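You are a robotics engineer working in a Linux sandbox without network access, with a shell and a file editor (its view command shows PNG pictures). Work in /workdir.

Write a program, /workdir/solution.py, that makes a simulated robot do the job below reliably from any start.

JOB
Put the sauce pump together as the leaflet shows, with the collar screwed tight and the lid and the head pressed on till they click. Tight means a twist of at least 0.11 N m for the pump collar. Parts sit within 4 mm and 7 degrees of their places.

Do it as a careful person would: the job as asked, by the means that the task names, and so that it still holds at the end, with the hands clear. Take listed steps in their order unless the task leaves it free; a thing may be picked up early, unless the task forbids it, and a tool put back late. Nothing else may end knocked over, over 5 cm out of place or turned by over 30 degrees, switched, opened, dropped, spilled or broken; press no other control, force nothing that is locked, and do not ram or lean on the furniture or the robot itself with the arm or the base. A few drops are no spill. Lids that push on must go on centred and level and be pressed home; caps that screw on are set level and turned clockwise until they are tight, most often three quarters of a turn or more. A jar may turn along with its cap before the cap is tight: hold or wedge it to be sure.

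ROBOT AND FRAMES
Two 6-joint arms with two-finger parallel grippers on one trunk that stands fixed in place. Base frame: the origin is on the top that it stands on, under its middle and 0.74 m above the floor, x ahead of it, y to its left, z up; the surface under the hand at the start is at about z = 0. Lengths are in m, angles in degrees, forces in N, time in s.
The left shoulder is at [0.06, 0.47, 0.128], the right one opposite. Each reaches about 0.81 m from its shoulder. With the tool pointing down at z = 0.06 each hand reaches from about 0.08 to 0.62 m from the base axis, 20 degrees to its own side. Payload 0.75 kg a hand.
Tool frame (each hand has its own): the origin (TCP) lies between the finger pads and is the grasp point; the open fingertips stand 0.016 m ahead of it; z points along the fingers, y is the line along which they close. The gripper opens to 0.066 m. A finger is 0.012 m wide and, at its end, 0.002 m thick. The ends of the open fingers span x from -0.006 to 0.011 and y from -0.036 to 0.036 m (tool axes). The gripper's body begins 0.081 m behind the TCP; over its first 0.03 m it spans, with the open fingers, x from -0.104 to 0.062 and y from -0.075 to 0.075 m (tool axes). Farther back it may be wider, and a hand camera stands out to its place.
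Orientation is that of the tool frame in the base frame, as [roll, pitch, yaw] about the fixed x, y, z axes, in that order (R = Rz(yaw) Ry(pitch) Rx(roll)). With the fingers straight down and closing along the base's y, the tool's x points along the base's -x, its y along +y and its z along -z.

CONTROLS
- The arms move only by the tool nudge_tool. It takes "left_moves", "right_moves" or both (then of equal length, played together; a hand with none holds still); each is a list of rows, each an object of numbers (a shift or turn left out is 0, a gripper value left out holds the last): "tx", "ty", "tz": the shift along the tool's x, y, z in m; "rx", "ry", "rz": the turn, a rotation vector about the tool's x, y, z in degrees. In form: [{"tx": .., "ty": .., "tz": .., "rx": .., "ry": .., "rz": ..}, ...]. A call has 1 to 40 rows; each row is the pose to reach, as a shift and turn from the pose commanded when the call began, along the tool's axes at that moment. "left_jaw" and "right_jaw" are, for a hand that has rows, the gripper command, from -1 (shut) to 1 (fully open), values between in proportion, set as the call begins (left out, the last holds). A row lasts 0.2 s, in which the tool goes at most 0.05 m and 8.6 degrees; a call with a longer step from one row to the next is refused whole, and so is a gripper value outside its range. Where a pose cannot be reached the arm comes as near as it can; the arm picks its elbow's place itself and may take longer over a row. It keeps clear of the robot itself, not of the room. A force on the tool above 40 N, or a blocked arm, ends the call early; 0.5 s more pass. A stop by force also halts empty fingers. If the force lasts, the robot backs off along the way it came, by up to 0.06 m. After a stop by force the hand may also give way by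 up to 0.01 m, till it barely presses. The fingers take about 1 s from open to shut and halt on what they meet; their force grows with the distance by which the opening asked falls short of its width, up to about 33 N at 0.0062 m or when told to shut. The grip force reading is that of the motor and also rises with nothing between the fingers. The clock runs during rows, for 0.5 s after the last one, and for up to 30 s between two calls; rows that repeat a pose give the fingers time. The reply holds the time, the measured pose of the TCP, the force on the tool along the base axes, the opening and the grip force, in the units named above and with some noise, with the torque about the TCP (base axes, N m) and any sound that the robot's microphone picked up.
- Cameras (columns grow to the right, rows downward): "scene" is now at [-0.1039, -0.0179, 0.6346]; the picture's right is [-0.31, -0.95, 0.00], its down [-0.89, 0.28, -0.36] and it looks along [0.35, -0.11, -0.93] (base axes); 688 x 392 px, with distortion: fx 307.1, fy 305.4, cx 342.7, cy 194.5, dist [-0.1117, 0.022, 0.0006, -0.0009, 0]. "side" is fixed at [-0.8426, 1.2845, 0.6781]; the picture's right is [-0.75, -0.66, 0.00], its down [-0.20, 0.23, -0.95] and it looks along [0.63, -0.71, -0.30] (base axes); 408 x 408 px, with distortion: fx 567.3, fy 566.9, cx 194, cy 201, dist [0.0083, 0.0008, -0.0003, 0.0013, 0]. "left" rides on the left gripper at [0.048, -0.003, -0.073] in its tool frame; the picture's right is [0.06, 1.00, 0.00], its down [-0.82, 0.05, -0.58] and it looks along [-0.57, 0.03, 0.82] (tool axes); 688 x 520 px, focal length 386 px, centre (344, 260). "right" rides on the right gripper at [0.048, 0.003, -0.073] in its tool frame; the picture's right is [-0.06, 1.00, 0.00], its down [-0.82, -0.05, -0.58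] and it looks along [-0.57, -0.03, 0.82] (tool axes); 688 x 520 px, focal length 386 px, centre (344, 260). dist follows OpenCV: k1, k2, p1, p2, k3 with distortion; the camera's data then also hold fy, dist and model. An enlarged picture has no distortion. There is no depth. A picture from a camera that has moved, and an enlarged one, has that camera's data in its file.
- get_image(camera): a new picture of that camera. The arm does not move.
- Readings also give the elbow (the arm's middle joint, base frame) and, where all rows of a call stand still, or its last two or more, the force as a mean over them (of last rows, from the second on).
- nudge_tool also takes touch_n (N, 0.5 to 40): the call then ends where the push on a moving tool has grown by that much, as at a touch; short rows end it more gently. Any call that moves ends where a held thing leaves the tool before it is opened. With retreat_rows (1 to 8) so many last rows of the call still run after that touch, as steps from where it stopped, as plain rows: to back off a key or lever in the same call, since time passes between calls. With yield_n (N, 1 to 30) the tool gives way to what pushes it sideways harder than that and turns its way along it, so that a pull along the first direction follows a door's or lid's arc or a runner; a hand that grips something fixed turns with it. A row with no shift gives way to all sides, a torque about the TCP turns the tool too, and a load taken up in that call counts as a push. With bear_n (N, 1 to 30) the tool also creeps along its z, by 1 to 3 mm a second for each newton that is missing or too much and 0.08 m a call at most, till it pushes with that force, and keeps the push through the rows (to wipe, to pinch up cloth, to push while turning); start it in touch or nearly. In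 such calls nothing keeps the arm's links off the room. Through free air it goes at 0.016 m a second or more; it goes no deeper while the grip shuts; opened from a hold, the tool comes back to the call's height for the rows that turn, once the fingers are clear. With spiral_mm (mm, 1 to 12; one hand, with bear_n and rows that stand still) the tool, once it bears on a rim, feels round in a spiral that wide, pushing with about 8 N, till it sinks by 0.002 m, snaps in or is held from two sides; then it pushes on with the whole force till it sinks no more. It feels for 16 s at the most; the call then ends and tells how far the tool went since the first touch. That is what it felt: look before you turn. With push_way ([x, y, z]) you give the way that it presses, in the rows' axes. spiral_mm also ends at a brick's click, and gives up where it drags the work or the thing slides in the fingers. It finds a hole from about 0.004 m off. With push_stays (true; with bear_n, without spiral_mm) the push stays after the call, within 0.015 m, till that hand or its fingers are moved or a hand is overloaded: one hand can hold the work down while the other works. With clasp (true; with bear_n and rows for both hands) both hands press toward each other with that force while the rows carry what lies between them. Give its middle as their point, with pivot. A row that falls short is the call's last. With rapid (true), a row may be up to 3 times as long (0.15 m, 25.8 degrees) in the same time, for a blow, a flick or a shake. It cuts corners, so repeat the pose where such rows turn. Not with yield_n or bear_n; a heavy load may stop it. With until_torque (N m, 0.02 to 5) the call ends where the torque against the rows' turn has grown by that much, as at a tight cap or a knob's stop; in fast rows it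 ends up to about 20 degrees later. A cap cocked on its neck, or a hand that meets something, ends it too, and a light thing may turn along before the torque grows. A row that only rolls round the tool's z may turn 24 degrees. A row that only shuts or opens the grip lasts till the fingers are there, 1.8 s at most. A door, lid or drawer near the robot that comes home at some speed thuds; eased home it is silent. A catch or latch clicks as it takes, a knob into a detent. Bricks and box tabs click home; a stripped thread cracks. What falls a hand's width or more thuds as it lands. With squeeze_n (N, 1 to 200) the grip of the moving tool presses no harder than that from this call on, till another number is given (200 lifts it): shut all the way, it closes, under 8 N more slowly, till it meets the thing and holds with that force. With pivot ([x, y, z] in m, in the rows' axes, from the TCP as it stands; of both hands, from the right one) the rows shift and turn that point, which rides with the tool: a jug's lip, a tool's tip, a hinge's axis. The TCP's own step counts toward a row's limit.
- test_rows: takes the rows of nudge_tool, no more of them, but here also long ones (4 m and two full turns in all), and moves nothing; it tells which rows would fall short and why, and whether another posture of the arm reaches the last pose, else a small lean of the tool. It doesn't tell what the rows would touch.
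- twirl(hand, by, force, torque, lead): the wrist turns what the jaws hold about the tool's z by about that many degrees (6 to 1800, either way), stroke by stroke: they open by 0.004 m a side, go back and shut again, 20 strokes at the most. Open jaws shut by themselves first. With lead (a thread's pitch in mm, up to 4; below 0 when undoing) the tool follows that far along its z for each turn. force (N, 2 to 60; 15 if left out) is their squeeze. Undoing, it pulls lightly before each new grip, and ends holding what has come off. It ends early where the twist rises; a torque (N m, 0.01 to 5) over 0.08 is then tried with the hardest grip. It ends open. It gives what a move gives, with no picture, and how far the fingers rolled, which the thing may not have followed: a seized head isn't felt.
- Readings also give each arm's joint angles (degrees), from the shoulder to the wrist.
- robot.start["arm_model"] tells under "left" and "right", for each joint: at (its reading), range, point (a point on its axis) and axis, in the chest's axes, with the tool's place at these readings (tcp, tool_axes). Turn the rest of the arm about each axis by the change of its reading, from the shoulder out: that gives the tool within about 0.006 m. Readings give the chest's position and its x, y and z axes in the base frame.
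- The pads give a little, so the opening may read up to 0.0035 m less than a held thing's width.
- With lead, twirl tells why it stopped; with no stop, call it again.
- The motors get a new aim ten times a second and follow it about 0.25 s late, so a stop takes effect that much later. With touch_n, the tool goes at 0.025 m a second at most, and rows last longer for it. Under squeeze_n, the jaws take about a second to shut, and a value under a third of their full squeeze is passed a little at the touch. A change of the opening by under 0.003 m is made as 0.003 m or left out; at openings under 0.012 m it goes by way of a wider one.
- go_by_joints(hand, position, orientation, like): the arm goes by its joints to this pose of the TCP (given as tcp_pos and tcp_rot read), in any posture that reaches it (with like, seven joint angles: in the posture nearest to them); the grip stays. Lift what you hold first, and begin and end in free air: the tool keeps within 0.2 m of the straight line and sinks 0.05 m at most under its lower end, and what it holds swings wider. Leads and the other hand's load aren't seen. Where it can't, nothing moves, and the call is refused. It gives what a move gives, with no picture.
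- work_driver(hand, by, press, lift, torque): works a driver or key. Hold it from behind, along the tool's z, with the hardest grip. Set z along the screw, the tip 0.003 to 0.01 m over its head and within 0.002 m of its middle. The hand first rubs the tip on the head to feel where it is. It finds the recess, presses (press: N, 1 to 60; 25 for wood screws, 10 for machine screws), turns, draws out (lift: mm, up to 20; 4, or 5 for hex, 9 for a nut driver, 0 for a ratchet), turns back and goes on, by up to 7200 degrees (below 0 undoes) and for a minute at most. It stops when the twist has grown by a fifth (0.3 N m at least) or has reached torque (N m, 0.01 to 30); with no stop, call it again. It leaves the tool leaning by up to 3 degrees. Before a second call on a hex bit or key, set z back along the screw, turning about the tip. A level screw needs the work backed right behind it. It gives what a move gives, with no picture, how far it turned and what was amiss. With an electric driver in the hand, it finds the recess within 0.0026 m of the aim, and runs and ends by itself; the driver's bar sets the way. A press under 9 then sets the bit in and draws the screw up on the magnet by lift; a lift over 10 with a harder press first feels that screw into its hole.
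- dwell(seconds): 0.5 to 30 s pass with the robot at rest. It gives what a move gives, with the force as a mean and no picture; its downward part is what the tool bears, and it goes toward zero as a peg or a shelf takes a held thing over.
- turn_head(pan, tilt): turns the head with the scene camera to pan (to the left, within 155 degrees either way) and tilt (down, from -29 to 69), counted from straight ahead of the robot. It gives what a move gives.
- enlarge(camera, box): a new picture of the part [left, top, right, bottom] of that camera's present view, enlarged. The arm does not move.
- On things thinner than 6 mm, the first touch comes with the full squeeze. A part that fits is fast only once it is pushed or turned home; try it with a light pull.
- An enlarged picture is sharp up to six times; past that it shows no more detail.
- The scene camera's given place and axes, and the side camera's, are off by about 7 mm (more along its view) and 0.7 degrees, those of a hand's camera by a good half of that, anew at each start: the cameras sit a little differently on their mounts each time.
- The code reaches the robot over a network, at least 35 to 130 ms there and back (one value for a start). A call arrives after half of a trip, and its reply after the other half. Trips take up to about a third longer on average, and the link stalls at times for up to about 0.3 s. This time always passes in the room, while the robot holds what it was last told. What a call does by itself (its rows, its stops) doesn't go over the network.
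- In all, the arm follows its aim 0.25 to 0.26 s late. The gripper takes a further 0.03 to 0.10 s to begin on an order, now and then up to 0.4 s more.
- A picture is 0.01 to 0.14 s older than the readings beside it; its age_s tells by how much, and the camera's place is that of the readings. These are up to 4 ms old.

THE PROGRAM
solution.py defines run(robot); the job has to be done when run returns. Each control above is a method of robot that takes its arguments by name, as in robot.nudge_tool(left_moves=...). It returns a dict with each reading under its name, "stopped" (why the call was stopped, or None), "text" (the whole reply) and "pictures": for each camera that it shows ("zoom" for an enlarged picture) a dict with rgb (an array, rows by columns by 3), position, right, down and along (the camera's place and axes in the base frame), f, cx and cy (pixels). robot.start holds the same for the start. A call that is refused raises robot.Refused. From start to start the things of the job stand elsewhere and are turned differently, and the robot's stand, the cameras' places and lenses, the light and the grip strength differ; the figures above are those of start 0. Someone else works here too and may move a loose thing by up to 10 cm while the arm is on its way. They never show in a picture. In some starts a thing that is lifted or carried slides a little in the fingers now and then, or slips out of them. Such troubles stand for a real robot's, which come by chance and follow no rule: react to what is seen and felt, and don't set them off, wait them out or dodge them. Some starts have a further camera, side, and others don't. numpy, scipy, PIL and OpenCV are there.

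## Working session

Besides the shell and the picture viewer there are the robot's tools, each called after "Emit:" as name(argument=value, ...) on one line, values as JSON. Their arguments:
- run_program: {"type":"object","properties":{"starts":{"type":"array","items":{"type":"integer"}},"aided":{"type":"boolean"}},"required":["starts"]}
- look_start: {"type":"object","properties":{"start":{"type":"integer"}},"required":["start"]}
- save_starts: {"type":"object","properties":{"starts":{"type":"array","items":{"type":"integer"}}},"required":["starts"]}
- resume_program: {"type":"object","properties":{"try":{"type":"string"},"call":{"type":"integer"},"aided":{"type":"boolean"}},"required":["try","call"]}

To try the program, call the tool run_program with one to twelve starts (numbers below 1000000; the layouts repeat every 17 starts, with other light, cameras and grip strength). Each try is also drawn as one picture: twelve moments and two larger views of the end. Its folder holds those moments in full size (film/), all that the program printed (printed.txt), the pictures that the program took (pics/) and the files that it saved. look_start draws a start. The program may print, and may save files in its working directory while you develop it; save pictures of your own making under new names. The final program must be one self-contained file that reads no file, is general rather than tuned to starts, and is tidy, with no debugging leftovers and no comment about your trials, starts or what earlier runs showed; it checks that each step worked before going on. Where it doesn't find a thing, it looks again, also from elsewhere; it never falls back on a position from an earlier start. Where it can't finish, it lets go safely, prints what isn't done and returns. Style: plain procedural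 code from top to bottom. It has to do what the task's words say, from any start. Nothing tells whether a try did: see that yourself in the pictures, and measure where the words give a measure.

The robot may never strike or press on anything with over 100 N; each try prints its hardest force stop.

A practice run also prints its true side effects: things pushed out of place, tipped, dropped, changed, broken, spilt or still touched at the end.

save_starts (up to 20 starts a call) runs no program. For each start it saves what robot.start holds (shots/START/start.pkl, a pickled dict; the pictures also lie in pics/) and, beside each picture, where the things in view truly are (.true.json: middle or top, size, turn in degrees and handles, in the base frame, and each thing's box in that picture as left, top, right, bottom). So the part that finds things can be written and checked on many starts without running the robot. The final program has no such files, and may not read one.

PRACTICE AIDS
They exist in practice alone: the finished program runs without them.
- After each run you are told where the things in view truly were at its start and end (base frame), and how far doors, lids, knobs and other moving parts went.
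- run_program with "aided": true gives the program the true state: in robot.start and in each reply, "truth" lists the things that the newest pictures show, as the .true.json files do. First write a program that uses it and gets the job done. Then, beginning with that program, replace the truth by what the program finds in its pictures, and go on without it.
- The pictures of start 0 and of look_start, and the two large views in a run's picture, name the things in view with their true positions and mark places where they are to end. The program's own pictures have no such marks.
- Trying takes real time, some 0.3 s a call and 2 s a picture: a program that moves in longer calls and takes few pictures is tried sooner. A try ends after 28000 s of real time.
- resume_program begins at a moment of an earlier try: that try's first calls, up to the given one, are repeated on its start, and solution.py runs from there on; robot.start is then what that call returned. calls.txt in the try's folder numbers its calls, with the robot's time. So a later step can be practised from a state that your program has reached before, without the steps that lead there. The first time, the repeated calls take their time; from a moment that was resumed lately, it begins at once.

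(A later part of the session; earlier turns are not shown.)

```bash
cd /workdir && cat src/70_grasp.py src/80_take.py; sed -n 515,560p runs/032_start411/calls.txt | cut -c1-170
```

```text
# ---------------------------------------------------------------- choosing grasps

# In the leaflet's order: what a part goes onto, the heights on that and on the part that meet first, and how far
# the part then goes down (mm).
FITS = {'lid': ('pot', 118, 0, 13.5), 'barrel': ('lid', 40, 0, 115.4), 'ball': ('barrel', 130, -6.5, 124.5),
        'spring': ('barrel', 130, 0, 107.5), 'plunger': ('barrel', 130, 0, 32.5), 'collar': ('plunger', 100, 32, 58),
        'head': ('plunger', 100, 0, 14.5)}
INNER = ('barrel', 'ball', 'spring', 'plunger')
PRESSED = ('lid', 'head')
# The cylinders by which a part may be held: radius, lowest and highest point, and heights to aim at (mm).
GRIPS = {'lid': [(20, 19, 39, (27, 31, 35))], 'ball': [(6.5, 0, 0, (0,))],
         'barrel': [(14.5, 119, 129.5, (123, 126, 129)), (14.5, 70, 115, (88, 96, 102))],
         'spring': [(10.2, 0.5, 74.5, (5, 11, 25, 50, 64, 70))], 'plunger': [(6, 25, 98, (65, 80, 90))],
         'collar': [(24.8, 1, 33.5, (8, 17, 26))], 'head': [(19, 16.5, 27.5, (20, 23, 26)), (10.8, 1, 14, (4, 7))]}
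PAD_MIDDLE = 4 * MM  # along the tool's x
STANDOFF = 0.045
GRASPS = {}
TRIED = []  # the poses of the tool at which a grasp was begun


def grasps(name):
    """All sound ways to hold a part: the tool's poses in its frame, the widths, the points held, and the costs."""
    if name not in GRASPS:
        rows = []
        for radius, low, high, heights in GRIPS[name]:
            height, tilt, depth = grid(np.array(heights) * MM, np.arange(-165, 181, 15) * DEG, np.array([12.5, 11, 6, 0]) * MM)
            tools = pose(height[:, None] * UP, spin(1, np.pi - tilt)) @ pose(-depth[:, None] * UP - [PAD_MIDDLE, 0, 0])
            x, _, z = apply(inv(tools), np.arange(low, high + 0.1, 0.5)[:, None] * MM * UP).transpose(2, 0, 1) / MM
            on_pad = (z > -12) & (z < 14) & (x > -0.17 * (15.7 - z)) & (x < 8.5 + 0.24 * (15.7 - z))
            length = on_pad.sum(1) / 2 + 10 * (name == 'ball')
            cost = 5 / (length + 0.1) + 4 / (15.7 - np.where(on_pad, z, 15).min(1)) + 0.6 * np.abs(tilt) * (name in PRESSED)
            for turn in pose(axes=spin(2, np.arange(0, 360, 15) * DEG)):
                spheres = hand_spheres((2 * radius + 3) * MM)
                if name == 'head' or not turn[1, 0] and turn[0, 0] > 0:
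                    gap = thing_distance(name, apply(turn @ tools, spheres[:, :3]).reshape(-1, 3)).reshape(len(tools), -1)
                    sound = ((gap - spheres[:, 3]).min(1) > 1.3 * MM) & (length >= 5)
                rows.append((turn @ tools[sound], np.full(sound.sum(), 2 * radius * MM), height[sound], cost[sound]))
        GRASPS[name] = [np.concatenate(column) for column in zip(*rows)]
    return GRASPS[name]


def opening(width):
    return np.minimum(width + 0.015, FULL_WIDTH)


def seat(name, depth):
    """The upright pose of a part that has gone a depth past the first meeting with what it goes onto."""
    guide, mouth, nose, way = FITS[name]
    place = apply(world(guide), mouth * MM * UP)
    share = np.clip(np.asarray(depth)[..., None] / (way * MM), 0, 1)
    aside = (world('pot')[:3, 3] - place) * [1, 1, 0]
    return pose(place + share * aside - (nose * MM + np.asarray(depth)[..., None]) * UP, world('pot')[:3, :3])


def hover_depth(name):
    return SKIN[name][:, 2].min() - FITS[name][2] * MM - 0.025


def turns(name):
    """The ways in which a part may be turned from its upright pose without any difference to the job."""
    if name == 'ball':
        azimuth, tilt, roll = grid(np.arange(0, 360, 30) * DEG, np.array([0, 15, 30, 45]) * DEG, np.arange(0, 360, 30) * DEG)
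        return pose(axes=spin(2, azimuth) @ spin(1, tilt) @ spin(2, roll - azimuth))[(tilt > 0) | (azimuth == 0)]
    about = pose(axes=spin(2, np.arange(0, 1 if name == 'head' else 360, 15) * DEG))
    return np.concatenate([about, about @ pose(0.075 * UP, spin(0, np.pi))]) if name == 'spring' else about


def release_depth(name, grasp, width):
    """How deep a part can be lowered with a grasp before the fingertips come too near the rim."""
    _, _, nose, way = FITS[name]
    tips = hand_spheres(width)[np.r_[:15, len(FINGER):len(FINGER) + 15]]
    room = (apply(grasp, tips[:, :3])[..., 2] - tips[:, 3]).min(-1) - (nose + (6 if name == 'ball' else 2)) * MM
    return np.minimum(np.where(name in INNER, room, np.inf), way * MM)


def placings(hand, name, grasp, width):
    """For a grasp and each of the part's turns, the cost of putting the part in."""
    tools = turns(name) @ grasp
    depth = release_depth(name, tools, width)
    release = seat(name, depth) @ tools
    cost, q = strain(hand, np.stack([seat(name, hover_depth(name)) @ tools, release, release @ pose(-STANDOFF * UP)], 1))
    cost = cost + ((0 if name == 'ball' else FITS[name][3] * MM) - depth) / 0.02
    able = np.isfinite(cost)
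    if able.any():
        cost[able] += crowding(hand, q[able], width + 0.008, (name,))
    return cost


def placing_cost(hand, name, index, known):
    """The least cost of putting a part in with one of its grasps; those that differ only by a turn share it."""
    tools, widths, _, _ = grasps(name)
    key = hand, index if name == 'head' else (*tools[index, 2].round(4), widths[index])
    if key not in known:
        known[key] = placings(hand, name, tools[index], widths[index]).min()
    return known[key]


def picking_costs(hand, name):
    """The cost of taking a part from where it lies with each of its grasps."""
    tools, widths, _, cost = grasps(name)
    tools = world(name) @ tools
    effort, q = strain(hand, np.stack([tools @ pose(-STANDOFF * UP), tools, pose(STANDOFF * UP) @ tools], 1))
    cost = cost + effort + 0.15 * norm(q[:, 0] - ARMS[hand]['q'], axis=1).clip(None, 1)
    for tried in TRIED:
        alike = np.abs((tools * tried)[:, :3, 1:3].sum(1)).min(1) > 0.85
        cost += 0.6 * alike * (norm(tools[:, :3, 3] - tried[:3, 3], axis=1) < 0.02)
    palms = apply(tools, PALM[:, :3])[..., 2] - PALM[:, 3]
    cost[palms.min(1) < 0.004] = np.inf
    able = np.isfinite(cost)
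    if able.any():
        eyes = (forward(hand, q[able, :2]) @ FRAMES[hand + ' camera'][1])[..., :3, 3].reshape(-1, 3)
        blocked = hidden(eyes, middle_of(name), (hand, name, *BOARDS)).reshape(-1, 2).any(1)
        cost[able] += crowding(hand, q[able], opening(widths[able])) + 1.5 * blocked
    return cost


def plan_handover(giver, name, grasp, width):
    """For a part in one hand: the other hand's grasp, and the pose of the part at which the two meet; or None."""
    taker, known = OTHER[giver], {}
    tools, widths, _, costs = grasps(name)
    retreat = pose(-np.array([0, 0.015, STANDOFF])[:, None] * UP)

    def swept(tool, opened):
        spheres = hand_spheres(opened)
        return apply(tool @ retreat, spheres[:, :3]).reshape(-1, 3), np.tile(spheres[:, 3], len(retreat))

    mine, sizes = swept(grasp, width + 0.008)
    options = []
    for index in RNG.permutation(len(tools))[:500]:
        theirs, radii = swept(tools[index], opening(widths[index]))
        gap = (cdist(mine, theirs) - sizes[:, None] - radii).min()
        if gap > 4 * MM:
            options.append((costs[index] + 6 * MM / gap, index))
    options = [(cost + placing_cost(taker, name, index, known), index) for cost, index in sorted(options)[:120]]
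    meetings = pose(RNG.uniform((0.15, -0.25, 0.08), (0.42, 0.25, 0.36), (20000, 3)), Rotation.random(20000, RNG).as_matrix())
    giving, held = strain(giver, meetings[:, None] @ grasp @ retreat)
    able = np.isfinite(giving)
    meetings, giving, held = meetings[able], giving[able], held[able]
    for cost, index in sorted(options)[:12]:
        taking, q = strain(taker, meetings[:, None] @ tools[index] @ retreat)
        effort = cost + giving + taking + 2 * meetings[:, 2, 3]
        for i in np.argsort(effort)[:min(60, np.isfinite(effort).sum())]:
            if min(clearance(giver, held[i], width, (name, taker)).min(),
                   clearance(taker, q[i], FULL_WIDTH, (name, giver)).min()) > 0.029:
                return index, meetings[i]
    return None


def choose_grasp(name, hands):
    """The hand and the grasp with which to take a part: one that also puts it in or, failing that, can pass it on."""
    best, known = (np.inf, None), {}
    costs = {hand: picking_costs(hand, name) for hand in hands}
    ranked = sorted((cost, hand, index) for hand in hands for index, cost in enumerate(costs[hand]) if np.isfinite(cost))
    for cost, hand, index in ranked:
        if cost + 0.3 > best[0]:
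            break
        best = min(best, (cost + placing_cost(hand, name, index, known), (hand, index)), key=lambda pair: pair[0])
    if best[1]:
        return best[1]
    tools, widths, _, _ = grasps(name)
    for _, hand, index in ranked[:60:3]:
        if plan_handover(hand, name, tools[index], widths[index]):
            return hand, index
    forget(name)
    raise Setback(f'no grasp of the {name} is within reach')


# ---------------------------------------------------------------- taking and letting go

def doubt_of(name):
    mm, degrees = IN_FINGERS if holder(name) else LOOSE
    return mm, 0 if name == 'ball' else np.maximum(degrees, 1.5 * (name == 'head'))


def grip_of(name):
    """The pose of the tool in the frame of the part that it holds."""
    return inv(world(name)) @ world(holder(name))


def is_over_pot(name):
    return norm((world(name)[:3, 3] - world('pot')[:3, 3])[:2]) < 0.04 and world(name)[2, 3] > 0.02


def leave(name):
    """Notes that a part is no longer held. Over the pot it is taken to be in its place till a look shows otherwise."""
    put(name, world(name), FITS[name][0] if is_over_pot(name) else None)


def sight(robot, hand, name, earlier=()):
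    """Makes sure of a part's pose with the camera of a hand that is near it, and gives that view."""
    views = [*earlier, *(look(robot, camera) for camera in dict.fromkeys([holder(name) or hand, hand]))]
    if observe(views, name, doubt_of(name))[name][-1] < SEEN:
        if not holder(name):
            forget(name)
        raise Setback(f'the {name} is not where it was')
    return keep(views[-1])


def find_in_fingers(views, name):
    """Searches for a held part, which may have swung about the line between the pads."""
    hand = holder(name)
    grip, start, options = hand + ' grip', world(hand + ' grip'), []
    for degrees in [0] if name == 'ball' else range(-90, 91, 10):
        put(grip, start @ pose(axes=spin(1, degrees * DEG)), hand)
        for mm, turn in ((4, 6), (2, 4)):
            quality = fit(views, [[name]], {grip: ((mm, 0.3, mm), (1, turn, 1))})[0]
        options.append((np.nansum(quality) - abs(degrees) / 600, world(grip)))
    put(grip, max(options, key=lambda option: option[0])[1], hand)


def close_on(robot, hand, name, index, view):
    """From the standoff, goes in to a grasp and shuts the fingers, which centre and square the part."""
    grasp, width, height, _ = (column[index] for column in grasps(name))
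    point = apply(inv(grasp), height * UP)
    set_jaws(robot, hand, opening(width))
    settle(robot, hand, world(name) @ grasp @ pose(-0.8 * STANDOFF * UP), point, tolerances(UP, 3, 3, 3))
    tool = world(name) @ grasp
    settle(robot, hand, tool, point, tolerances(tool[:3, 2], 2, 3, 2.5))
    sight(robot, hand, name, [view])
    tool = world(name) @ grasp
    if norm(miss(hand, tool, point)[:3]) < 0.009:
        settle(robot, hand, tool, point, tolerances(tool[:3, 2], 1, 1.5, 2.5))
    if norm(miss(hand, tool, point)[:3]) > 0.005:
        raise Setback(f'the fingers do not get to the {name}')
    set_jaws(robot, hand, 0, squeeze_n=12 if name == 'ball' else 200)
    if not -0.005 < ARMS[hand]['width'] - width < 0.003:
        raise Setback(f'the fingers did not close on the {name}')
    held = inv(world(hand)) @ world(name) @ pose(height * UP)
    put(hand + ' grip', world(hand) @ pose(held[:3, 3]), hand)
    put(name, world(name), hand + ' grip')
    squared = np.r_[0, -held[1, 3], 0, np.cross(held[:3, 2], held[:3, 2] * [1, 0, 1])]
    put(hand + ' grip', world(hand) @ shifted(pose(held[:3, 3]), squared), hand)


def lift(robot, name):
    """Raises a held part straight up till it is clear of what it stood on or in."""
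    hand, low = holder(name), apply(world(name), SKIN[name])[:, 2].min()
    top = max(apply(world(other), SKIN[other])[:, 2].max() for other in family('pot'))
    rise = top + 0.02 - low if is_over_pot(name) else STANDOFF + 0.01 - low
    if rise > 0.005:
        settle(robot, hand, pose(rise * UP) @ world(hand), 0 * UP, tolerances(UP, 6, 6, 5))


def let_go(robot, hand, least=0):
    """Opens the fingers a little, or to a least width, and draws them back along their length."""
    set_jaws(robot, hand, max(ARMS[hand]['width'] + 0.009, least))
    drive(robot, hand, straight(hand, world(hand) @ pose(-STANDOFF * UP)), 0.012)


def take(robot, name):
    """Grips a part where it lies. The grasp is chosen anew after each look from close by."""
    hands = SIDE
    for looked in (False, True, True, True):
        hand, index = choose_grasp(name, hands)
        standoff = world(name) @ grasps(name)[0][index] @ pose(-STANDOFF * UP)
        gap = twist_between(world(hand), standoff)
        if looked and norm(gap[:3]) < 0.02 and norm(gap[3:]) < 10 * DEG:
            break
        travel(robot, hand, inverse(hand, standoff))
        view, hands = sight(robot, hand, name), [hand]
    TRIED.append(world(name) @ grasps(name)[0][index])
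    close_on(robot, hand, name, index, view)
    MISSED.pop(name, None)


def fetch(robot, name):
    take(robot, name)
    lift(robot, name)
    if name != 'ball':
        sight(robot, holder(name), name)


def hand_over(robot, name):
    """Passes a part to the other hand, which takes it so that it can be put in."""
    giver = holder(name)
    taker, plan = OTHER[giver], plan_handover(giver, name, grip_of(name), ARMS[giver]['width'])
    if not plan:
        set_down(robot, name)
        raise Setback(f'the {name} had to be taken anew')
    index, meeting = plan
    travel(robot, taker, parked(taker))
    travel(robot, giver, inverse(giver, meeting @ grip_of(name)))
    for distance in (2 * STANDOFF, STANDOFF):
        q = inverse(taker, world(name) @ grasps(name)[0][index] @ pose(-distance * UP))
        if joint_margin(q) > 0 or distance == STANDOFF:
            travel(robot, taker, q)
            view = sight(robot, taker, name)
    close_on(robot, taker, name, index, view)
    let_go(robot, giver)
    travel(robot, giver, parked(giver))
    sight(robot, taker, name)


def set_down(robot, name):
    """Lays a held part on an open spot of the table."""
    hand = holder(name)
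    poses = pose(RNG.uniform((0.1, -0.4, 0), (0.42, 0.4, 0), (1500, 3)), spin(2, RNG.uniform(0, 2 * np.pi, 1500)))
    resting = np.array([*resting_axes(name), world(name)[:3, :3]])
    poses = poses @ pose(axes=resting[RNG.integers(len(resting), size=1500)])
    poses[:, 2, 3] = 3 * MM - apply(poses, SKIN[name])[..., 2].min(1)
    tools = poses @ grip_of(name)
    cost, q = strain(hand, np.stack([pose(STANDOFF * UP) @ tools, tools, tools @ pose(-STANDOFF * UP)], 1))
    cost = cost - poses[:, 2, 2] + 0.1 / cdist(poses[:, :3, 3], [middle_of(other) for other in present([name])]).min(1)
    for i in np.argsort(cost)[:np.isfinite(cost).sum()]:
        flat = floor_distance(apply(poses[i], SKIN[name])).min() > 2.9 * MM
        if (flat and clearance(hand, q[i], ARMS[hand]['width'] + 0.009).min() > 4 * MM
                and clearance(hand, q[i, :1], FULL_WIDTH)[0] > 0.025):
            travel(robot, hand, q[i, 0])
            observe([look(robot, hand)], name, doubt_of(name))
            settle(robot, hand, poses[i] @ grip_of(name), 0 * UP, tolerances(UP, 5, 2, 4))
            leave(name)
            return let_go(robot, hand)
    raise Setback(f'there is no room to put the {name} down')


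def make_room(robot, name):
    """If a part is hemmed in, moves the nearest loose one away."""
    gaps = [(thing_distance(other, apply(inv(world(other)), middle_of(name)[None]))[0] - SIZE[name], other)
            for other in present([name]) if other in FITS and not FRAMES[other][0]]
    gap, nearest = min(gaps, default=(np.inf, None))
    if gap < 0.04 and sum(np.isfinite(picking_costs(hand, name)).sum() for hand in SIDE) < 30:
        fetch(robot, nearest)
        set_down(robot, nearest)


515 792.0 s enlarge
516 792.0 s enlarge
517 792.1 s enlarge
518 798.2 s nudge_tool
519 799.7 s nudge_tool
520 801.1 s nudge_tool
521 802.5 s nudge_tool
522 803.8 s nudge_tool
523 805.3 s nudge_tool
524 806.6 s nudge_tool
525 808.0 s nudge_tool
526 809.4 s nudge_tool
527 810.8 s nudge_tool
528 812.1 s nudge_tool
529 813.5 s nudge_tool
530 815.0 s nudge_tool
531 816.4 s nudge_tool
532 818.4 s nudge_tool
533 820.4 s nudge_tool
534 826.2 s nudge_tool
535 826.2 s enlarge
536 826.3 s enlarge
537 826.4 s enlarge
538 843.1 s dwell
539 846.5 s nudge_tool
540 850.5 s nudge_tool
541 850.6 s enlarge
542 850.6 s enlarge
543 850.7 s enlarge
544 850.8 s enlarge
545 850.9 s enlarge
546 850.9 s enlarge
547 851.0 s enlarge
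548 851.1 s enlarge
549 851.1 s enlarge
550 852.4 s enlarge
551 856.4 s nudge_tool
552 856.4 s enlarge
553 860.9 s nudge_tool
554 864.9 s nudge_tool
555 864.9 s enlarge
556 869.6 s nudge_tool
557 875.0 s nudge_tool
558 875.0 s enlarge
559 878.7 s nudge_tool
560 878.7 s enlarge
```

```bash
cd /workdir && ls runs/032_start411/pics | awk -F_ '$1>=505 && $1<=556' | tr '\n' ' '; cat dev/hand.py; cat tmp/finds.py; cat build.py; ls dev tmp | tr '\n' ' '
```

```text
505_zoom.json 505_zoom.png 515_zoom.json 515_zoom.png 516_zoom.json 516_zoom.png 521_zoom.json 521_zoom.png 522_zoom.json 522_zoom.png 523_zoom.json 523_zoom.png 524_zoom.json 524_zoom.png 525_zoom.json 525_zoom.png 526_zoom.json 526_zoom.png 527_zoom.json 527_zoom.png 528_zoom.json 528_zoom.png 529_zoom.json 529_zoom.png 530_zoom.json 530_zoom.png 532_zoom.json 532_zoom.png 535_zoom.json 535_zoom.png 538_zoom.json 538_zoom.png 543_zoom.json 543_zoom.png 550_zoom.json 550_zoom.png 553_zoom.json 553_zoom.png 554_zoom.json 554_zoom.png 555_zoom.json 555_zoom.png import cv2,numpy as np,glob,json,sys
d=f'/workdir/runs/{sys.argv[1]}/pics/'; a,b=int(sys.argv[2]),int(sys.argv[3]); W=int(sys.argv[4]) if len(sys.argv)>4 else 4
t=[]
for j in sorted(glob.glob(d+'*zoom.json')):
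    n=int(j.split('/')[-1][:3]); c=json.load(open(j))
    if a<=n<=b and c['position'][2]<0.55:
        im=cv2.imread(j[:-4]+'png'); im=cv2.resize(im,(1720//W,1300//W),interpolation=cv2.INTER_AREA); im=(255*(im/255.)**0.7).astype(np.uint8); cv2.putText(im,str(n),(4,14),0,0.5,(0,255,255)); t.append(im)
print(len(t)); t=t[:W*W]
while len(t)%W: t.append(0*t[0])
cv2.imwrite('/workdir/tmp/cat.jpg',np.vstack([np.hstack(t[i:i+W]) for i in range(0,len(t),W)]))
import re,glob,numpy as np,collections
tot=collections.Counter(); bad=collections.defaultdict(list)
for f in sorted(glob.glob('/workdir/runs/02[3-8]_*/log.txt')+glob.glob('/workdir/runs/030_*/log.txt')):
    for l in open(f):
        m=re.search(r'c(\d+) +find (\w+) (True|False) ([\d.]+)(?: \[(.*?)\] lean (\d+))?(?: true \[(.*?)\] (\d+))?',l)
        if not m or not m[7]: continue
        tot[m[2]]+=1
        if m[3]=='False': bad[m[2]].append((f.split('/')[-2],m[1],'none',m[4])); continue
        e=np.array(m[5].split(),float)-1000*np.array(m[7].split(','),float)
        if np.linalg.norm(e)>22 or (m[2] not in('ball',) and min(abs(int(m[6])-int(m[8])),abs(180-int(m[6])-int(m[8])) if m[2]=='spring' else 999)>25): bad[m[2]].append((f.split('/')[-2],m[1],e.round().tolist(),m[6],m[8],m[4]))
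print(tot)
for k,v in bad.items():
    print(k)
    for x in v: print('  ',x)
import glob,sys
s=''.join(open(f).read() for f in sorted(glob.glob('/workdir/src/[0-9]*.py'))).rstrip()+'\n'
open('/workdir/dev/sol.py','w').write(s)
for a in sys.argv[1:]:
    if a!='final': s+='\n\n'+open(f'/workdir/dev/{a}.py').read()
if len(sys.argv)>1: open('/workdir/solution.py','w').write(s)
dev: ba.py base0.py bore.py cat.py data.py dbg.py ed.py err.py err2.py fing.py fric.py hand.py lg sol.py spr.py stat.py t1.py t2.py t3.py t4.py t5.py t6.py t7.py t8.py t9.py tidy.py tools.py vis0.py x1.py x2.py x3.py x4.py x5.py x6.py x7.py  tmp: a.png a.txt b.png b.txt b1.py b2.py b3.py b4.py b5.py b6.py b6.txt b7.py ba.pkl bc0.pkl bc1.pkl bc2.pkl bd.py bl.py bore.jpg bset.py bset0.pkl bset1.pkl bset2.pkl bset2.py c.png c1.jpg cat.jpg e1.py e2.py e3.py e4.py e5.py f0.png f1.png f10.png f11.png f12.png f13.png f14.png f15.png f16.png f2.png f3.png f34.png f36.png f37.png f38.png f4.png f40.png f41.png f42.png f43.png f48.png f5.png f6.png f7.png f8.png f9.png finds.py g1.py gv.pkl huntsim.py lab.py mont.py o o1 o2 ov r1.py rep2.py rep211.py rep3.py rp.py rp2.py rp2.txt s1.py s2.py s3.py s4.py s5.py s6.py s7.py s7a.txt s7b.txt sol_a.py sw.py sw1.txt t1.py t2.py t3.py t4.py t5.py 
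```

```bash
cd /workdir && python3 - <<'E'
import cv2,numpy as np
d='runs/032_start411/pics/'
t=[]
for n in (521,522,523,524,525,526,527,528,529,535,538,543):
    im=cv2.imread(d+f'{n}_zoom.png'); im=cv2.resize(im,(573,360),interpolation=cv2.INTER_AREA); cv2.putText(im,str(n),(4,14),0,0.5,(0,255,255)); t.append(im)
cv2.imwrite('tmp/cat.jpg',np.vstack([np.hstack(t[i:i+3]) for i in range(0,12,3)]))
E
cat dev/dbg.py; cat tmp/rep3.py
```

```text
import pickle,time,sys,os,copy,traceback,functools
FIXED = ('pole', 'left base', 'right base')
np.set_printoptions(precision=1,suppress=True,linewidth=200)
_LOG=open('log.txt','w'); _T0=time.time(); _S=dict(clock=0,n=0,calls=0,truth={},depth=0,pics=[])
_NAME={'sauce pot':'pot','pot lid':'lid','pump barrel':'barrel','valve ball':'ball','pump spring':'spring','pump plunger':'plunger','pump collar':'collar','pump head':'head'}
def _log(*a): print('%4.0f/%4.0f c%d'%(_S['clock'],time.time()-_T0,_S['calls']),' '*_S['depth'],*a,file=_LOG,flush=True)
def _short(v):
    if isinstance(v,(str,bool,int,np.integer)) or v is None: return str(v)
    if isinstance(v,float): return '%.3f'%v
    if isinstance(v,(tuple,list)) and len(v)<4: return '('+','.join(_short(x) for x in v)+')'
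    return '_'
_SAVE='fetch insert screw_collar hand_over install'.split()
def _trace(n):
    f=globals().get(n)
    if f is None: return
    def g(*a,**k):
        if n in _SAVE: pickle.dump((FRAMES,ARMS,LENSES,CLICKED),open('s%04d.pkl'%_S['calls'],'wb'))
        _log(n,*[s for s in map(_short,a) if s!='_']); _S['depth']+=1; t=time.process_time()
        try: r=f(*a,**k)
        except Setback as e:
            raise
        finally: _S['depth']-=1
        if r is not None and _short(r)!='_': _log(' ->',n,_short(r),'cpu %.1f'%(time.process_time()-t))
        return r
    globals()[n]=g
for _n in 'survey make_room point_spout fetch insert close_on press hand_over plan_handover hunt screw_collar read_label recover is_seated set_down install sink line_up clear_away lift find_in_fingers'.split(): _trace(_n)
def _overlay(v,names,q):
    im=(255*(v['rgb'][:,:,::-1]/255.)**0.75).astype(np.uint8).copy()
    for n in names:
        for p in outline(v,n,9)[1]: cv2.circle(im,tuple(int(a) for a in p*8),8,(0,255,0),-1,cv2.LINE_AA,3)
    cv2.putText(im,v['camera']+' '+q,(4,14),0,0.5,(0,255,255)); out=np.zeros((520,688,3),np.uint8); out[:im.shape[0],:im.shape[1]]=im[:520,:688]; return out
_observe=observe
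def observe(views,name,doubt=(0,0),others=()):
    before={k:world(k) for k in FRAMES}; _S['n']+=1; t=time.process_time()
    pickle.dump((dict(FRAMES),copy.deepcopy(ARMS),[(v['camera'],v['f'],v['centre'],cv2.imencode('.jpg',v['rgb'],[1,93])[1]) for v in views],name,(doubt,others)),open('o%03d.pkl'%_S['n'],'wb')); pickle.dump(_S['truth'],open('t%03d.pkl'%_S['n'],'wb'))
    Q=_observe(views,name,doubt,others); q=Q[name]; t=time.process_time()-t
    mv=lambda k:(lambda w:'%s %s %.1f'%(k,w[:3]*1000,norm(w[3:])/DEG))(twist_between(before[k]@pose(MIDDLE.get(k,0*UP)),world(k)@pose(MIDDLE.get(k,0*UP))))
    tr=_S['truth'].get(name); err='' if not tr or name=='head' else 'err %s'%((apply(world(name),MIDDLE[name])-tr['centre']-(name!='pot')*(apply(world('pot'),MIDDLE['pot'])-_S['truth']['pot']['centre']))*1000)
    _log('obs',_S['n'],name,np.round(q*100).astype(int),'pot',np.round(Q.get('pot',0*q)*100).astype(int),'|',' | '.join(mv(k) for k in dict.fromkeys((name,'left','right','pot')) if k in before and norm(before[k]-world(k))>1e-5),err)
    cv2.imwrite('o%03d.jpg'%_S['n'],np.hstack([_overlay(v,present(FIXED),'%d %s %.2f'%(_S['n'],name,x)) for v,x in zip(views,q)]),[1,80])
    return Q
_best_fit=best_fit
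def best_fit(view,name,*a):
    r=_best_fit(view,name,*a); _S['score']=r; return r
_find=find
def find(view,name):
    r=_find(view,name); tr=_S['truth'].get(name)
    _log('find',name,r,'%.2f'%_S['score'],*([apply(world(name),MIDDLE[name])*1000,'lean %.0f'%(lean(world(name))/DEG)] if r else []),*(['true',tr['centre'],tr['tilt']] if tr else []))
    if not r or view['camera']!='scene camera': _S['n']+=1; pickle.dump((dict(FRAMES),copy.deepcopy(ARMS),[(view['camera'],view['f'],view['centre'],cv2.imencode('.jpg',view['rgb'],[1,93])[1])],name,None),open('o%03d.pkl'%_S['n'],'wb')); _log('  saved',_S['n'])
    return r
_label=label_direction
def label_direction(views):
    r=_label(views); _S['n']+=1; pickle.dump((dict(FRAMES),copy.deepcopy(ARMS),[(v['camera'],v['f'],v['centre'],cv2.imencode('.jpg',v['rgb'],[1,93])[1]) for v in views],'label',None),open('o%03d.pkl'%_S['n'],'wb'))
    _log('LABEL',_S['n'],'%.0f'%(r/DEG),'true',_S['truth'].get('pot',{'yaw':np.nan})['yaw']-90); return r
_roll=roll
def roll(robot,hand,degrees,step,**o):
    r=_roll(robot,hand,degrees,step,**o); t=_S['truth']
    if degrees>0: _log('roll %.1f q6 %.1f'%(degrees,ARMS[hand]['q'][5]/DEG),'M',r[hand+'_moment'],*(['collar',t['collar']['centre'][2],t['collar']['yaw'],'lid',t['lid']['yaw'],'pot',t['pot']['yaw']] if t else []))
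    return r
_settle=settle
def settle(robot,hand,tool,point,weights):
    c=_S['calls']; e=miss(hand,tool,point); _settle(robot,hand,tool,point,weights); f=miss(hand,tool,point)
    _log('settle',hand,e[:3]*1000,'%.1f'%(norm(e[3:])/DEG),'->',f[:3]*1000,'%.1f'%(norm(f[3:])/DEG),'in',_S['calls']-c)
_drive=drive
def drive(robot,hand,path,pace=0.033,push=0.0,free=True):
    a=world(hand); _S['path']=path; r=_drive(robot,hand,path,pace,push,free); g=forward(hand,path[-1])
    if push or pace>0.03 and free: _log('drive',hand,'n%d'%len(path),'push %.0f'%push,'want',(g-a)[:3,3]*1000,'short',(g-world(hand))[:3,3]*1000,'F',r[hand+'_ft_force'],'w %.1f'%(r[hand+'_width']*1000),*(['q',np.degrees(path[-1]).round()] if free else ['z',[_S['truth'].get(n,{'centre':[0]*3})['centre'][2] for n in family(hand)]]))
    return r
_is_seated=is_seated
def is_seated(robot,name):
    r=_is_seated(robot,name)
    if name in FRAMES: o=twist_between(seat(name,FITS[name][3]*MM),world(name)); _log('SEAT',name,r,o[:3]*1000,o[3:]/DEG)
    return r
_print=print
def print(*a,**k):
    if 'file' in k: return _print(*a,**k)
    if str(a[0]).startswith('Setback'):
        _S['setbacks']=_S.get('setbacks',0)+1; _log('##',str(a[0])[:150])
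        if not isinstance(sys.exc_info()[1],Setback): _log('## EXC',traceback.format_exc())
    else: _print(*a)
class _Robot:
    def __init__(s,r): s.r=r; s.start=r.start; s.Refused=r.Refused
    def __getattr__(s,n):
        def call(**k):
            r=getattr(s.r,n)(**k); _S['calls']+=1; _S['clock']=r.get('clock',_S['clock'])
            for t in r.get('truth',()):
                if t['name'] in _NAME:
                    m=_NAME[t['name']]; o=_S['truth'].get(m); _S['truth'][m]=t
                    if m not in ('ball','spring','collar') and not (m in FRAMES and holder(m)) and (o is None or norm(np.subtract(o['centre'],t['centre']))>0.0015 or abs(o['tilt']-t['tilt'])>1.5 or abs(o['yaw']-t['yaw'])>3) and _S['calls']>20: _log('   truth',m,t['centre'],'yaw',t['yaw'],'tilt',t['tilt'])
            extra=[l for l in r.get('text','').split('\n') if n not in('enlarge','get_image') and l and not l.startswith(('clock','left_','right_','chest','head pan','stops so far','left joints','right joints'))]
            if extra or r.get('stopped'): _log('   TEXT',n,extra,r.get('stopped'))
            if any(x.endswith('_jaw') for x in k): _log('jaws',{x:round(v,2) for x,v in k.items() if not x.endswith('moves')},r['left_width'],r['right_width'])
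            return r
        return call
_run=run
def run(robot):
    try: globals().get('experiment',_run)(_Robot(robot))
    except Exception: _log(traceback.format_exc()); print(traceback.format_exc()[-200:])
    _log('FINAL',*['%s %s y%s t%s;'%(k,t['centre'],t['yaw'],t['tilt']) for k,t in _S['truth'].items()]); _log('END'); print('real %.0f s, setbacks %d'%(time.time()-_T0,_S.get('setbacks',0)))
from rep211 import *
for first in (215,229,243,259):
    V,dd=state(226); v=over(first); T=world('spring'); del FRAMES['spring']
    for k in range(3):
        ok=find(v,'spring'); print(first,ok, *([middle_of('spring')*1000, world('spring')[:3,2]] if ok else [])); FRAMES.pop('spring',None)
find(v,'spring')
for k in range(4):
    forget('spring'); ok=find(v,'spring'); print('after miss',ok,*([middle_of('spring')*1000] if ok else []))
    if not ok: break
```

View /workdir/tmp/cat.jpg

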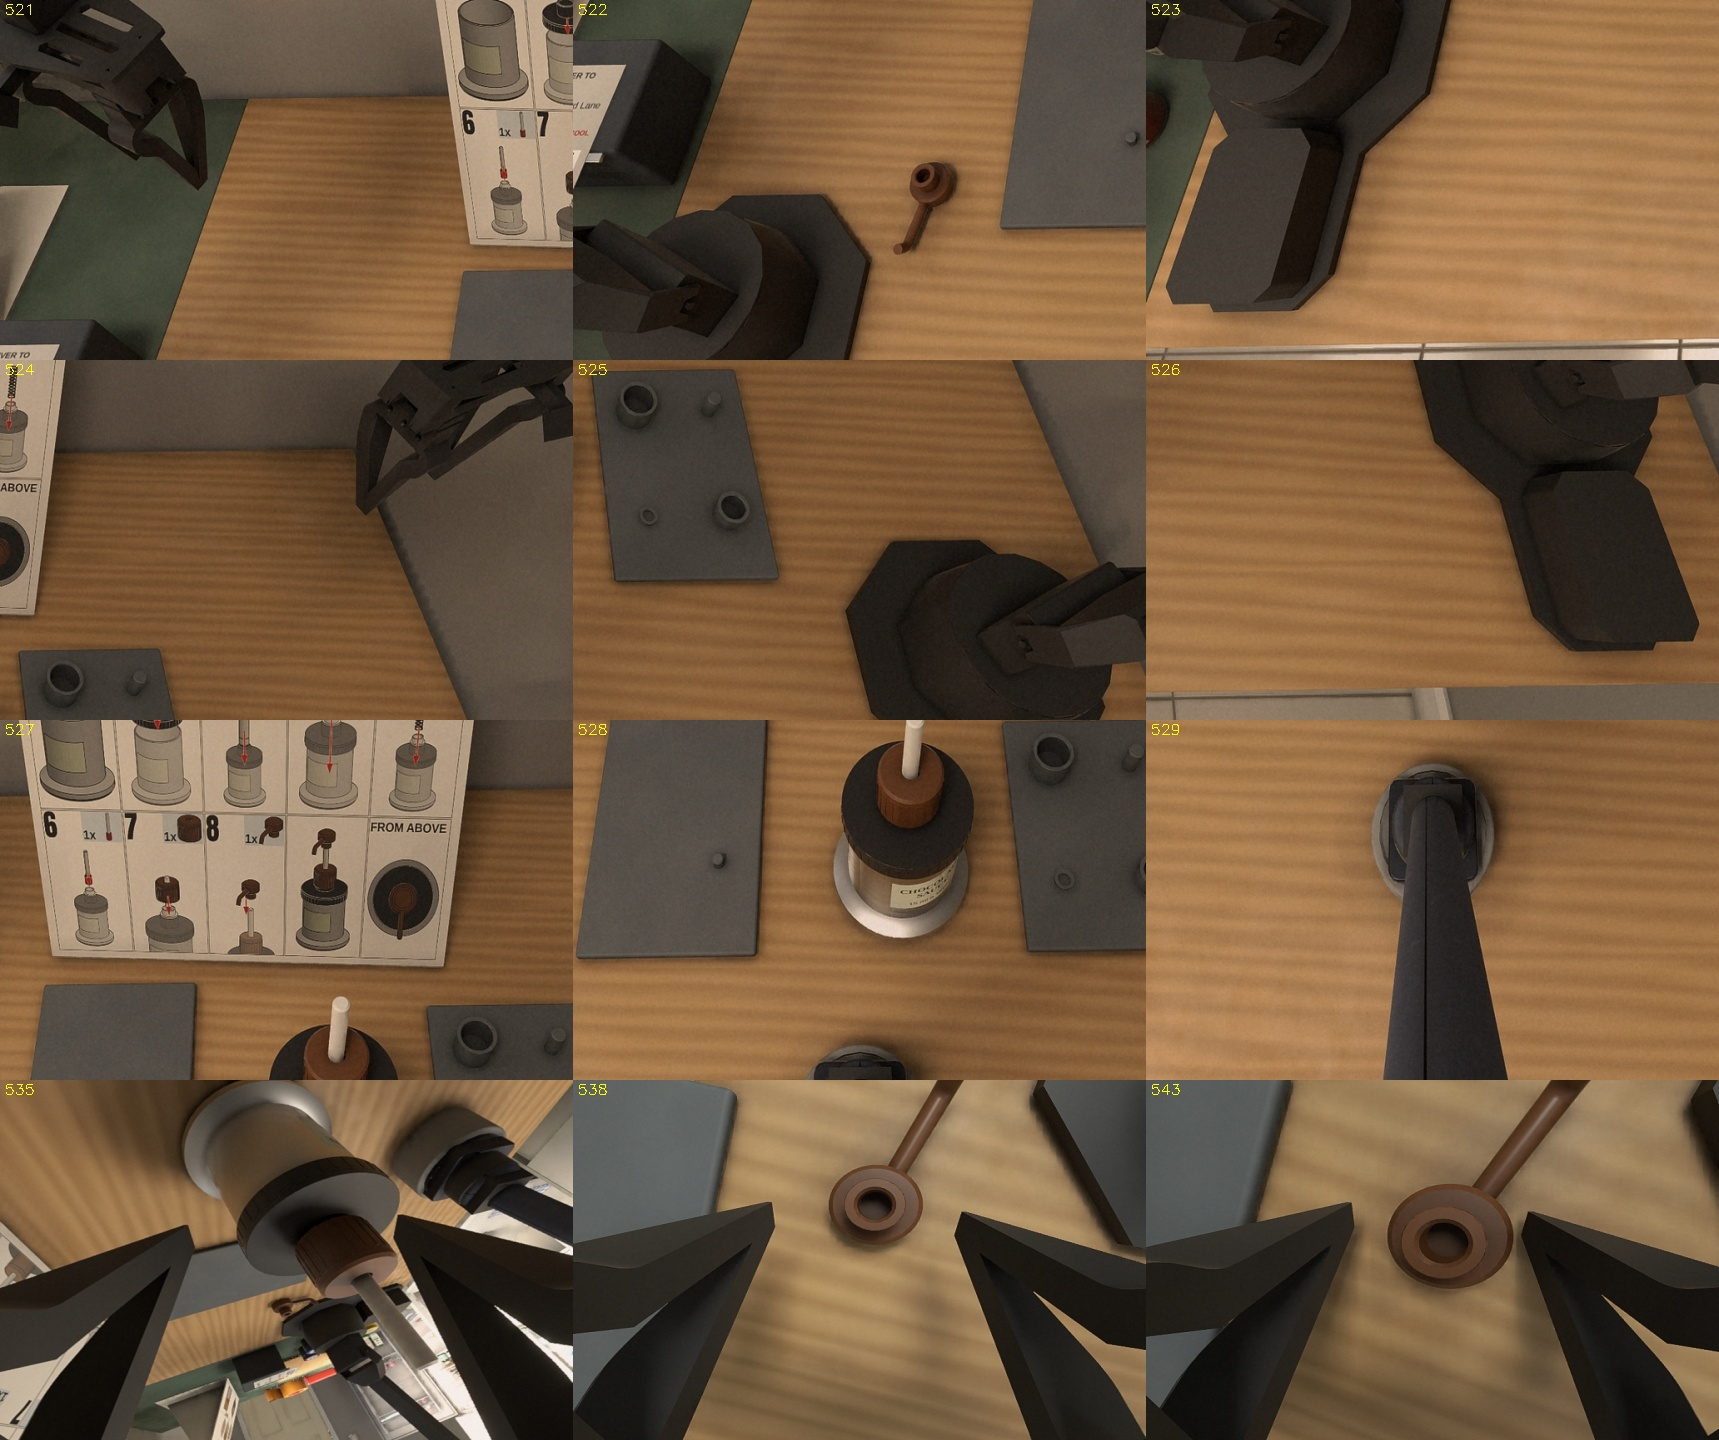

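```bash
cd /workdir && cat tmp/rep211.py; cat src/20_arm.py; ls runs/032_start411/pics | head -40 | tr '\n' ' '; cat runs/032_start411/pics/005_zoom.json; head -30 runs/032_start411/calls.txt
```

```text
from lab import *
import json,copy,os
d='/workdir/runs/029_start211/pics/'
def pic(n,kind='zoom'):
    c=json.load(open(d+'%03d_%s.json'%(n,kind))); c['rgb']=cv2.imread(d+'%03d_%s.png'%(n,kind))[:,:,::-1].copy(); return c
import pickle
st=pickle.load(open('/workdir/shots/0/start.pkl','rb')) if os.path.exists('/workdir/shots/0/start.pkl') else None
M=inv(read_pose(st,'right'))@cam_pose(st['pictures']['right'])
def over(first):
    f, centre, whole = 850, np.array([850, 420]), np.zeros((1020, 1700, 3), np.uint8)
    for n in range(first,first+9):
        tile=pic(n); scale = f / tile['f']
        warp = np.c_[scale * np.eye(2), centre - scale * np.array([tile['cx'], tile['cy']]) + (scale - 1) / 2]
        cv2.warpAffine(tile['rgb'], warp, whole.shape[1::-1], whole, borderMode=cv2.BORDER_TRANSPARENT)
    return make_view(whole, f, centre, 'scene camera')
def state(n):
    V,name,dd=load('/workdir/runs/030_start211/o028.pkl'); p=pic(n); a=ARMS['right']
    T=cam_pose(p)@inv(M); a['read']=inverse('right',pose(T[:3,3]+a['errors'][6:9],T[:3,:3])); update_arm('right')
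    return [view_of(p,'right camera')],dd
if __name__=='__main__':
  ims=[]
  for n in (226,240,254,270,274,288,305,308):
    V,dd=state(n); b=overlay(V[0],['spring','works board'],0.75,0.7)
    r=observe(V,'spring',*dd); print(n,{k:v.round(2) for k,v in r.items()})
    ims+=[b,overlay(V[0],['spring','works board'],0.75,0.7)]
  cv2.imwrite('/workdir/tmp/cat.jpg',np.vstack([np.hstack(ims[i:i+4]) for i in (0,4,8)]))
  for first in (215,229):
    V,dd=state(226); v=over(first); T=world('spring'); del FRAMES['spring']
    for k in range(3):
        ok=find(v,'spring'); print(first,ok, *([middle_of('spring')*1000, world('spring')[:3,2], T[:3,2]] if ok else [])); FRAMES.pop('spring',None)
# ---------------------------------------------------------------- arm model

SIDE = {'left': 1, 'right': -1}
OTHER = {'left': 'right', 'right': 'left'}
LOWEST = np.array([-150, -60, 29, -168, 20, -168]) * DEG
HIGHEST = np.array([150, 66, 165, 168, 122, 168]) * DEG
FULL_WIDTH = 0.066
ARMS = {}  # hand -> joints, opening, and what is known of the errors of its readings


def finger_spheres():
    """Spheres that fill a finger, which widens from its tip, and the ridge along its outer side."""
    rows = []
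    for z in (13.5, 9.5, 5, 0, -5.5, -12, -19, -27, -36, -48, -66):
        back, radius = min(15.7 - z, 70), max(2.3, 4.1 - 0.2 * z)
        rows += [(x, radius, z, radius) for x in np.linspace(radius - 1.5 - 0.22 * back, 9.5 + 0.25 * back - radius, 3)]
    rows += [(-0.3 * back, 1 + 0.36 * back, 15.7 - back, 1 + 0.09 * back) for back in (20, 26, 33, 41, 50, 60, 70)]
    return np.array(rows) * MM


FINGER = finger_spheres()
PALM = np.array([(x, y, -91, 22) for x in (-12, 12) for y in (-58, -29, 0, 29, 58)] +
                [(-80, 0, -116, 32), (-45, 0, -115, 20), (51, 0, -76, 15), (0, 0, -125, 36), (0, 0, -162, 36)]) * MM
FINGER_COUNT = 2 * len(FINGER)


def shoulder_of(hand):
    return [0.06, 0.47 * SIDE[hand], 0.128] + ARMS[hand]['errors'][6:9]


def links(hand, q):
    """The bend of the upper arm, the elbow, the wrist and the pose of the tool."""
    upper = spin(2, q[..., 0]) @ spin(1, q[..., 1])
    lower = upper @ spin(1, q[..., 2])
    axes = lower @ spin(2, q[..., 3]) @ spin(1, q[..., 4]) @ spin(2, q[..., 5])
    bend = shoulder_of(hand) + 0.3 * upper[..., 2]
    elbow = bend + 0.06 * upper[..., 0]
    wrist = elbow + 0.3 * lower[..., 2]
    return bend, elbow, wrist, pose(wrist + 0.2 * axes[..., 2], axes)


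def forward(hand, q):
    return links(hand, np.asarray(q))[3]


def inverse(hand, T):
    """The joints for poses of the tool, with the elbow up and the wrist unflipped; past their range if out of reach."""
    d = T[..., :3, 3] - 0.2 * T[..., :3, 2] - shoulder_of(hand)
    span, upper = norm(d, axis=-1), np.hypot(0.06, 0.3)
    waist, slope = np.arctan2(d[..., 1], d[..., 0]), np.arccos(d[..., 2] / span)
    shoulder = slope - np.arccos(np.clip((upper ** 2 + span ** 2 - 0.09) / (2 * upper * span), -1, 1)) - np.arctan2(0.06, 0.3)
    forearm = slope + np.arccos(np.clip((0.09 + span ** 2 - upper ** 2) / (0.6 * span), -1, 1))
    M = np.swapaxes(spin(2, waist) @ spin(1, forearm), -1, -2) @ T[..., :3, :3]
    return np.stack([waist, shoulder, forearm - shoulder, np.arctan2(M[..., 1, 2], M[..., 0, 2]),
                     np.arccos(M[..., 2, 2].clip(-1, 1)), np.arctan2(M[..., 2, 1], -M[..., 2, 0])], -1)


def jacobian(hand, q):
    T = forward(hand, q)
    return np.array([twist_between(T, forward(hand, q + 1e-6 * e)) for e in np.eye(6)]).T / 1e-6


def joint_margin(q):
    return np.minimum(q - LOWEST, HIGHEST - q).min(-1)


def hand_spheres(width):
    finger = FINGER + [0, width / 2, 0, 0]
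    return np.vstack([finger, finger * [1, -1, 1, 1], PALM])


def arm_spheres(hand, q, width, tool=None):
    """Centres and radii of spheres that fill the fingers, the palm and the links, in that order."""
    bend, elbow, wrist, T = links(hand, q)
    own = hand_spheres(width)
    forearm = [elbow + t * (wrist - elbow) for t in np.linspace(0, 1, 7)]
    upper = [bend + t * (shoulder_of(hand) - bend) for t in (0, 0.2, 0.4)]
    centres = np.concatenate([apply(T if tool is None else tool, own[:, :3]), np.stack(forearm + upper, -2)], -2)
    return centres, np.r_[own[:, 3], np.full(7, 0.045), np.full(3, 0.03)]


def arm_now(hand):
    return arm_spheres(hand, ARMS[hand]['q'], ARMS[hand]['width'], world(hand))


000_left.json 000_left.png 000_right.json 000_right.png 000_scene.json 000_scene.png 000_side.json 000_side.png 002_scene.json 002_scene.png 003_left.json 003_left.png 004_right.json 004_right.png 008_zoom.json 008_zoom.png 009_zoom.json 009_zoom.png 010_zoom.json 010_zoom.png 011_zoom.json 011_zoom.png 012_zoom.json 012_zoom.png 013_zoom.json 013_zoom.png 014_zoom.json 014_zoom.png 015_zoom.json 015_zoom.png 016_zoom.json 016_zoom.png 019_zoom.json 019_zoom.png 021_zoom.json 021_zoom.png 025_zoom.json 025_zoom.png 026_zoom.json 026_zoom.png 1 1.2 s turn_head
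2 1.3 s get_image
3 1.3 s get_image
4 1.5 s get_image
5 5.1 s nudge_tool
6 7.2 s nudge_tool
7 7.3 s enlarge
8 7.4 s enlarge
9 7.4 s enlarge
10 7.5 s enlarge
11 7.6 s enlarge
12 7.6 s enlarge
13 7.7 s enlarge
14 7.8 s enlarge
15 7.8 s enlarge
16 16.1 s nudge_tool
17 16.2 s enlarge
18 20.3 s nudge_tool
19 20.4 s enlarge
20 24.1 s nudge_tool
21 27.4 s nudge_tool
22 27.4 s enlarge
23 27.5 s enlarge
24 27.6 s enlarge
25 27.6 s enlarge
26 27.7 s enlarge
27 27.8 s enlarge
28 27.8 s enlarge
29 27.9 s enlarge
30 27.9 s enlargecat: runs/032_start411/pics/005_zoom.json: No such file or directory
```

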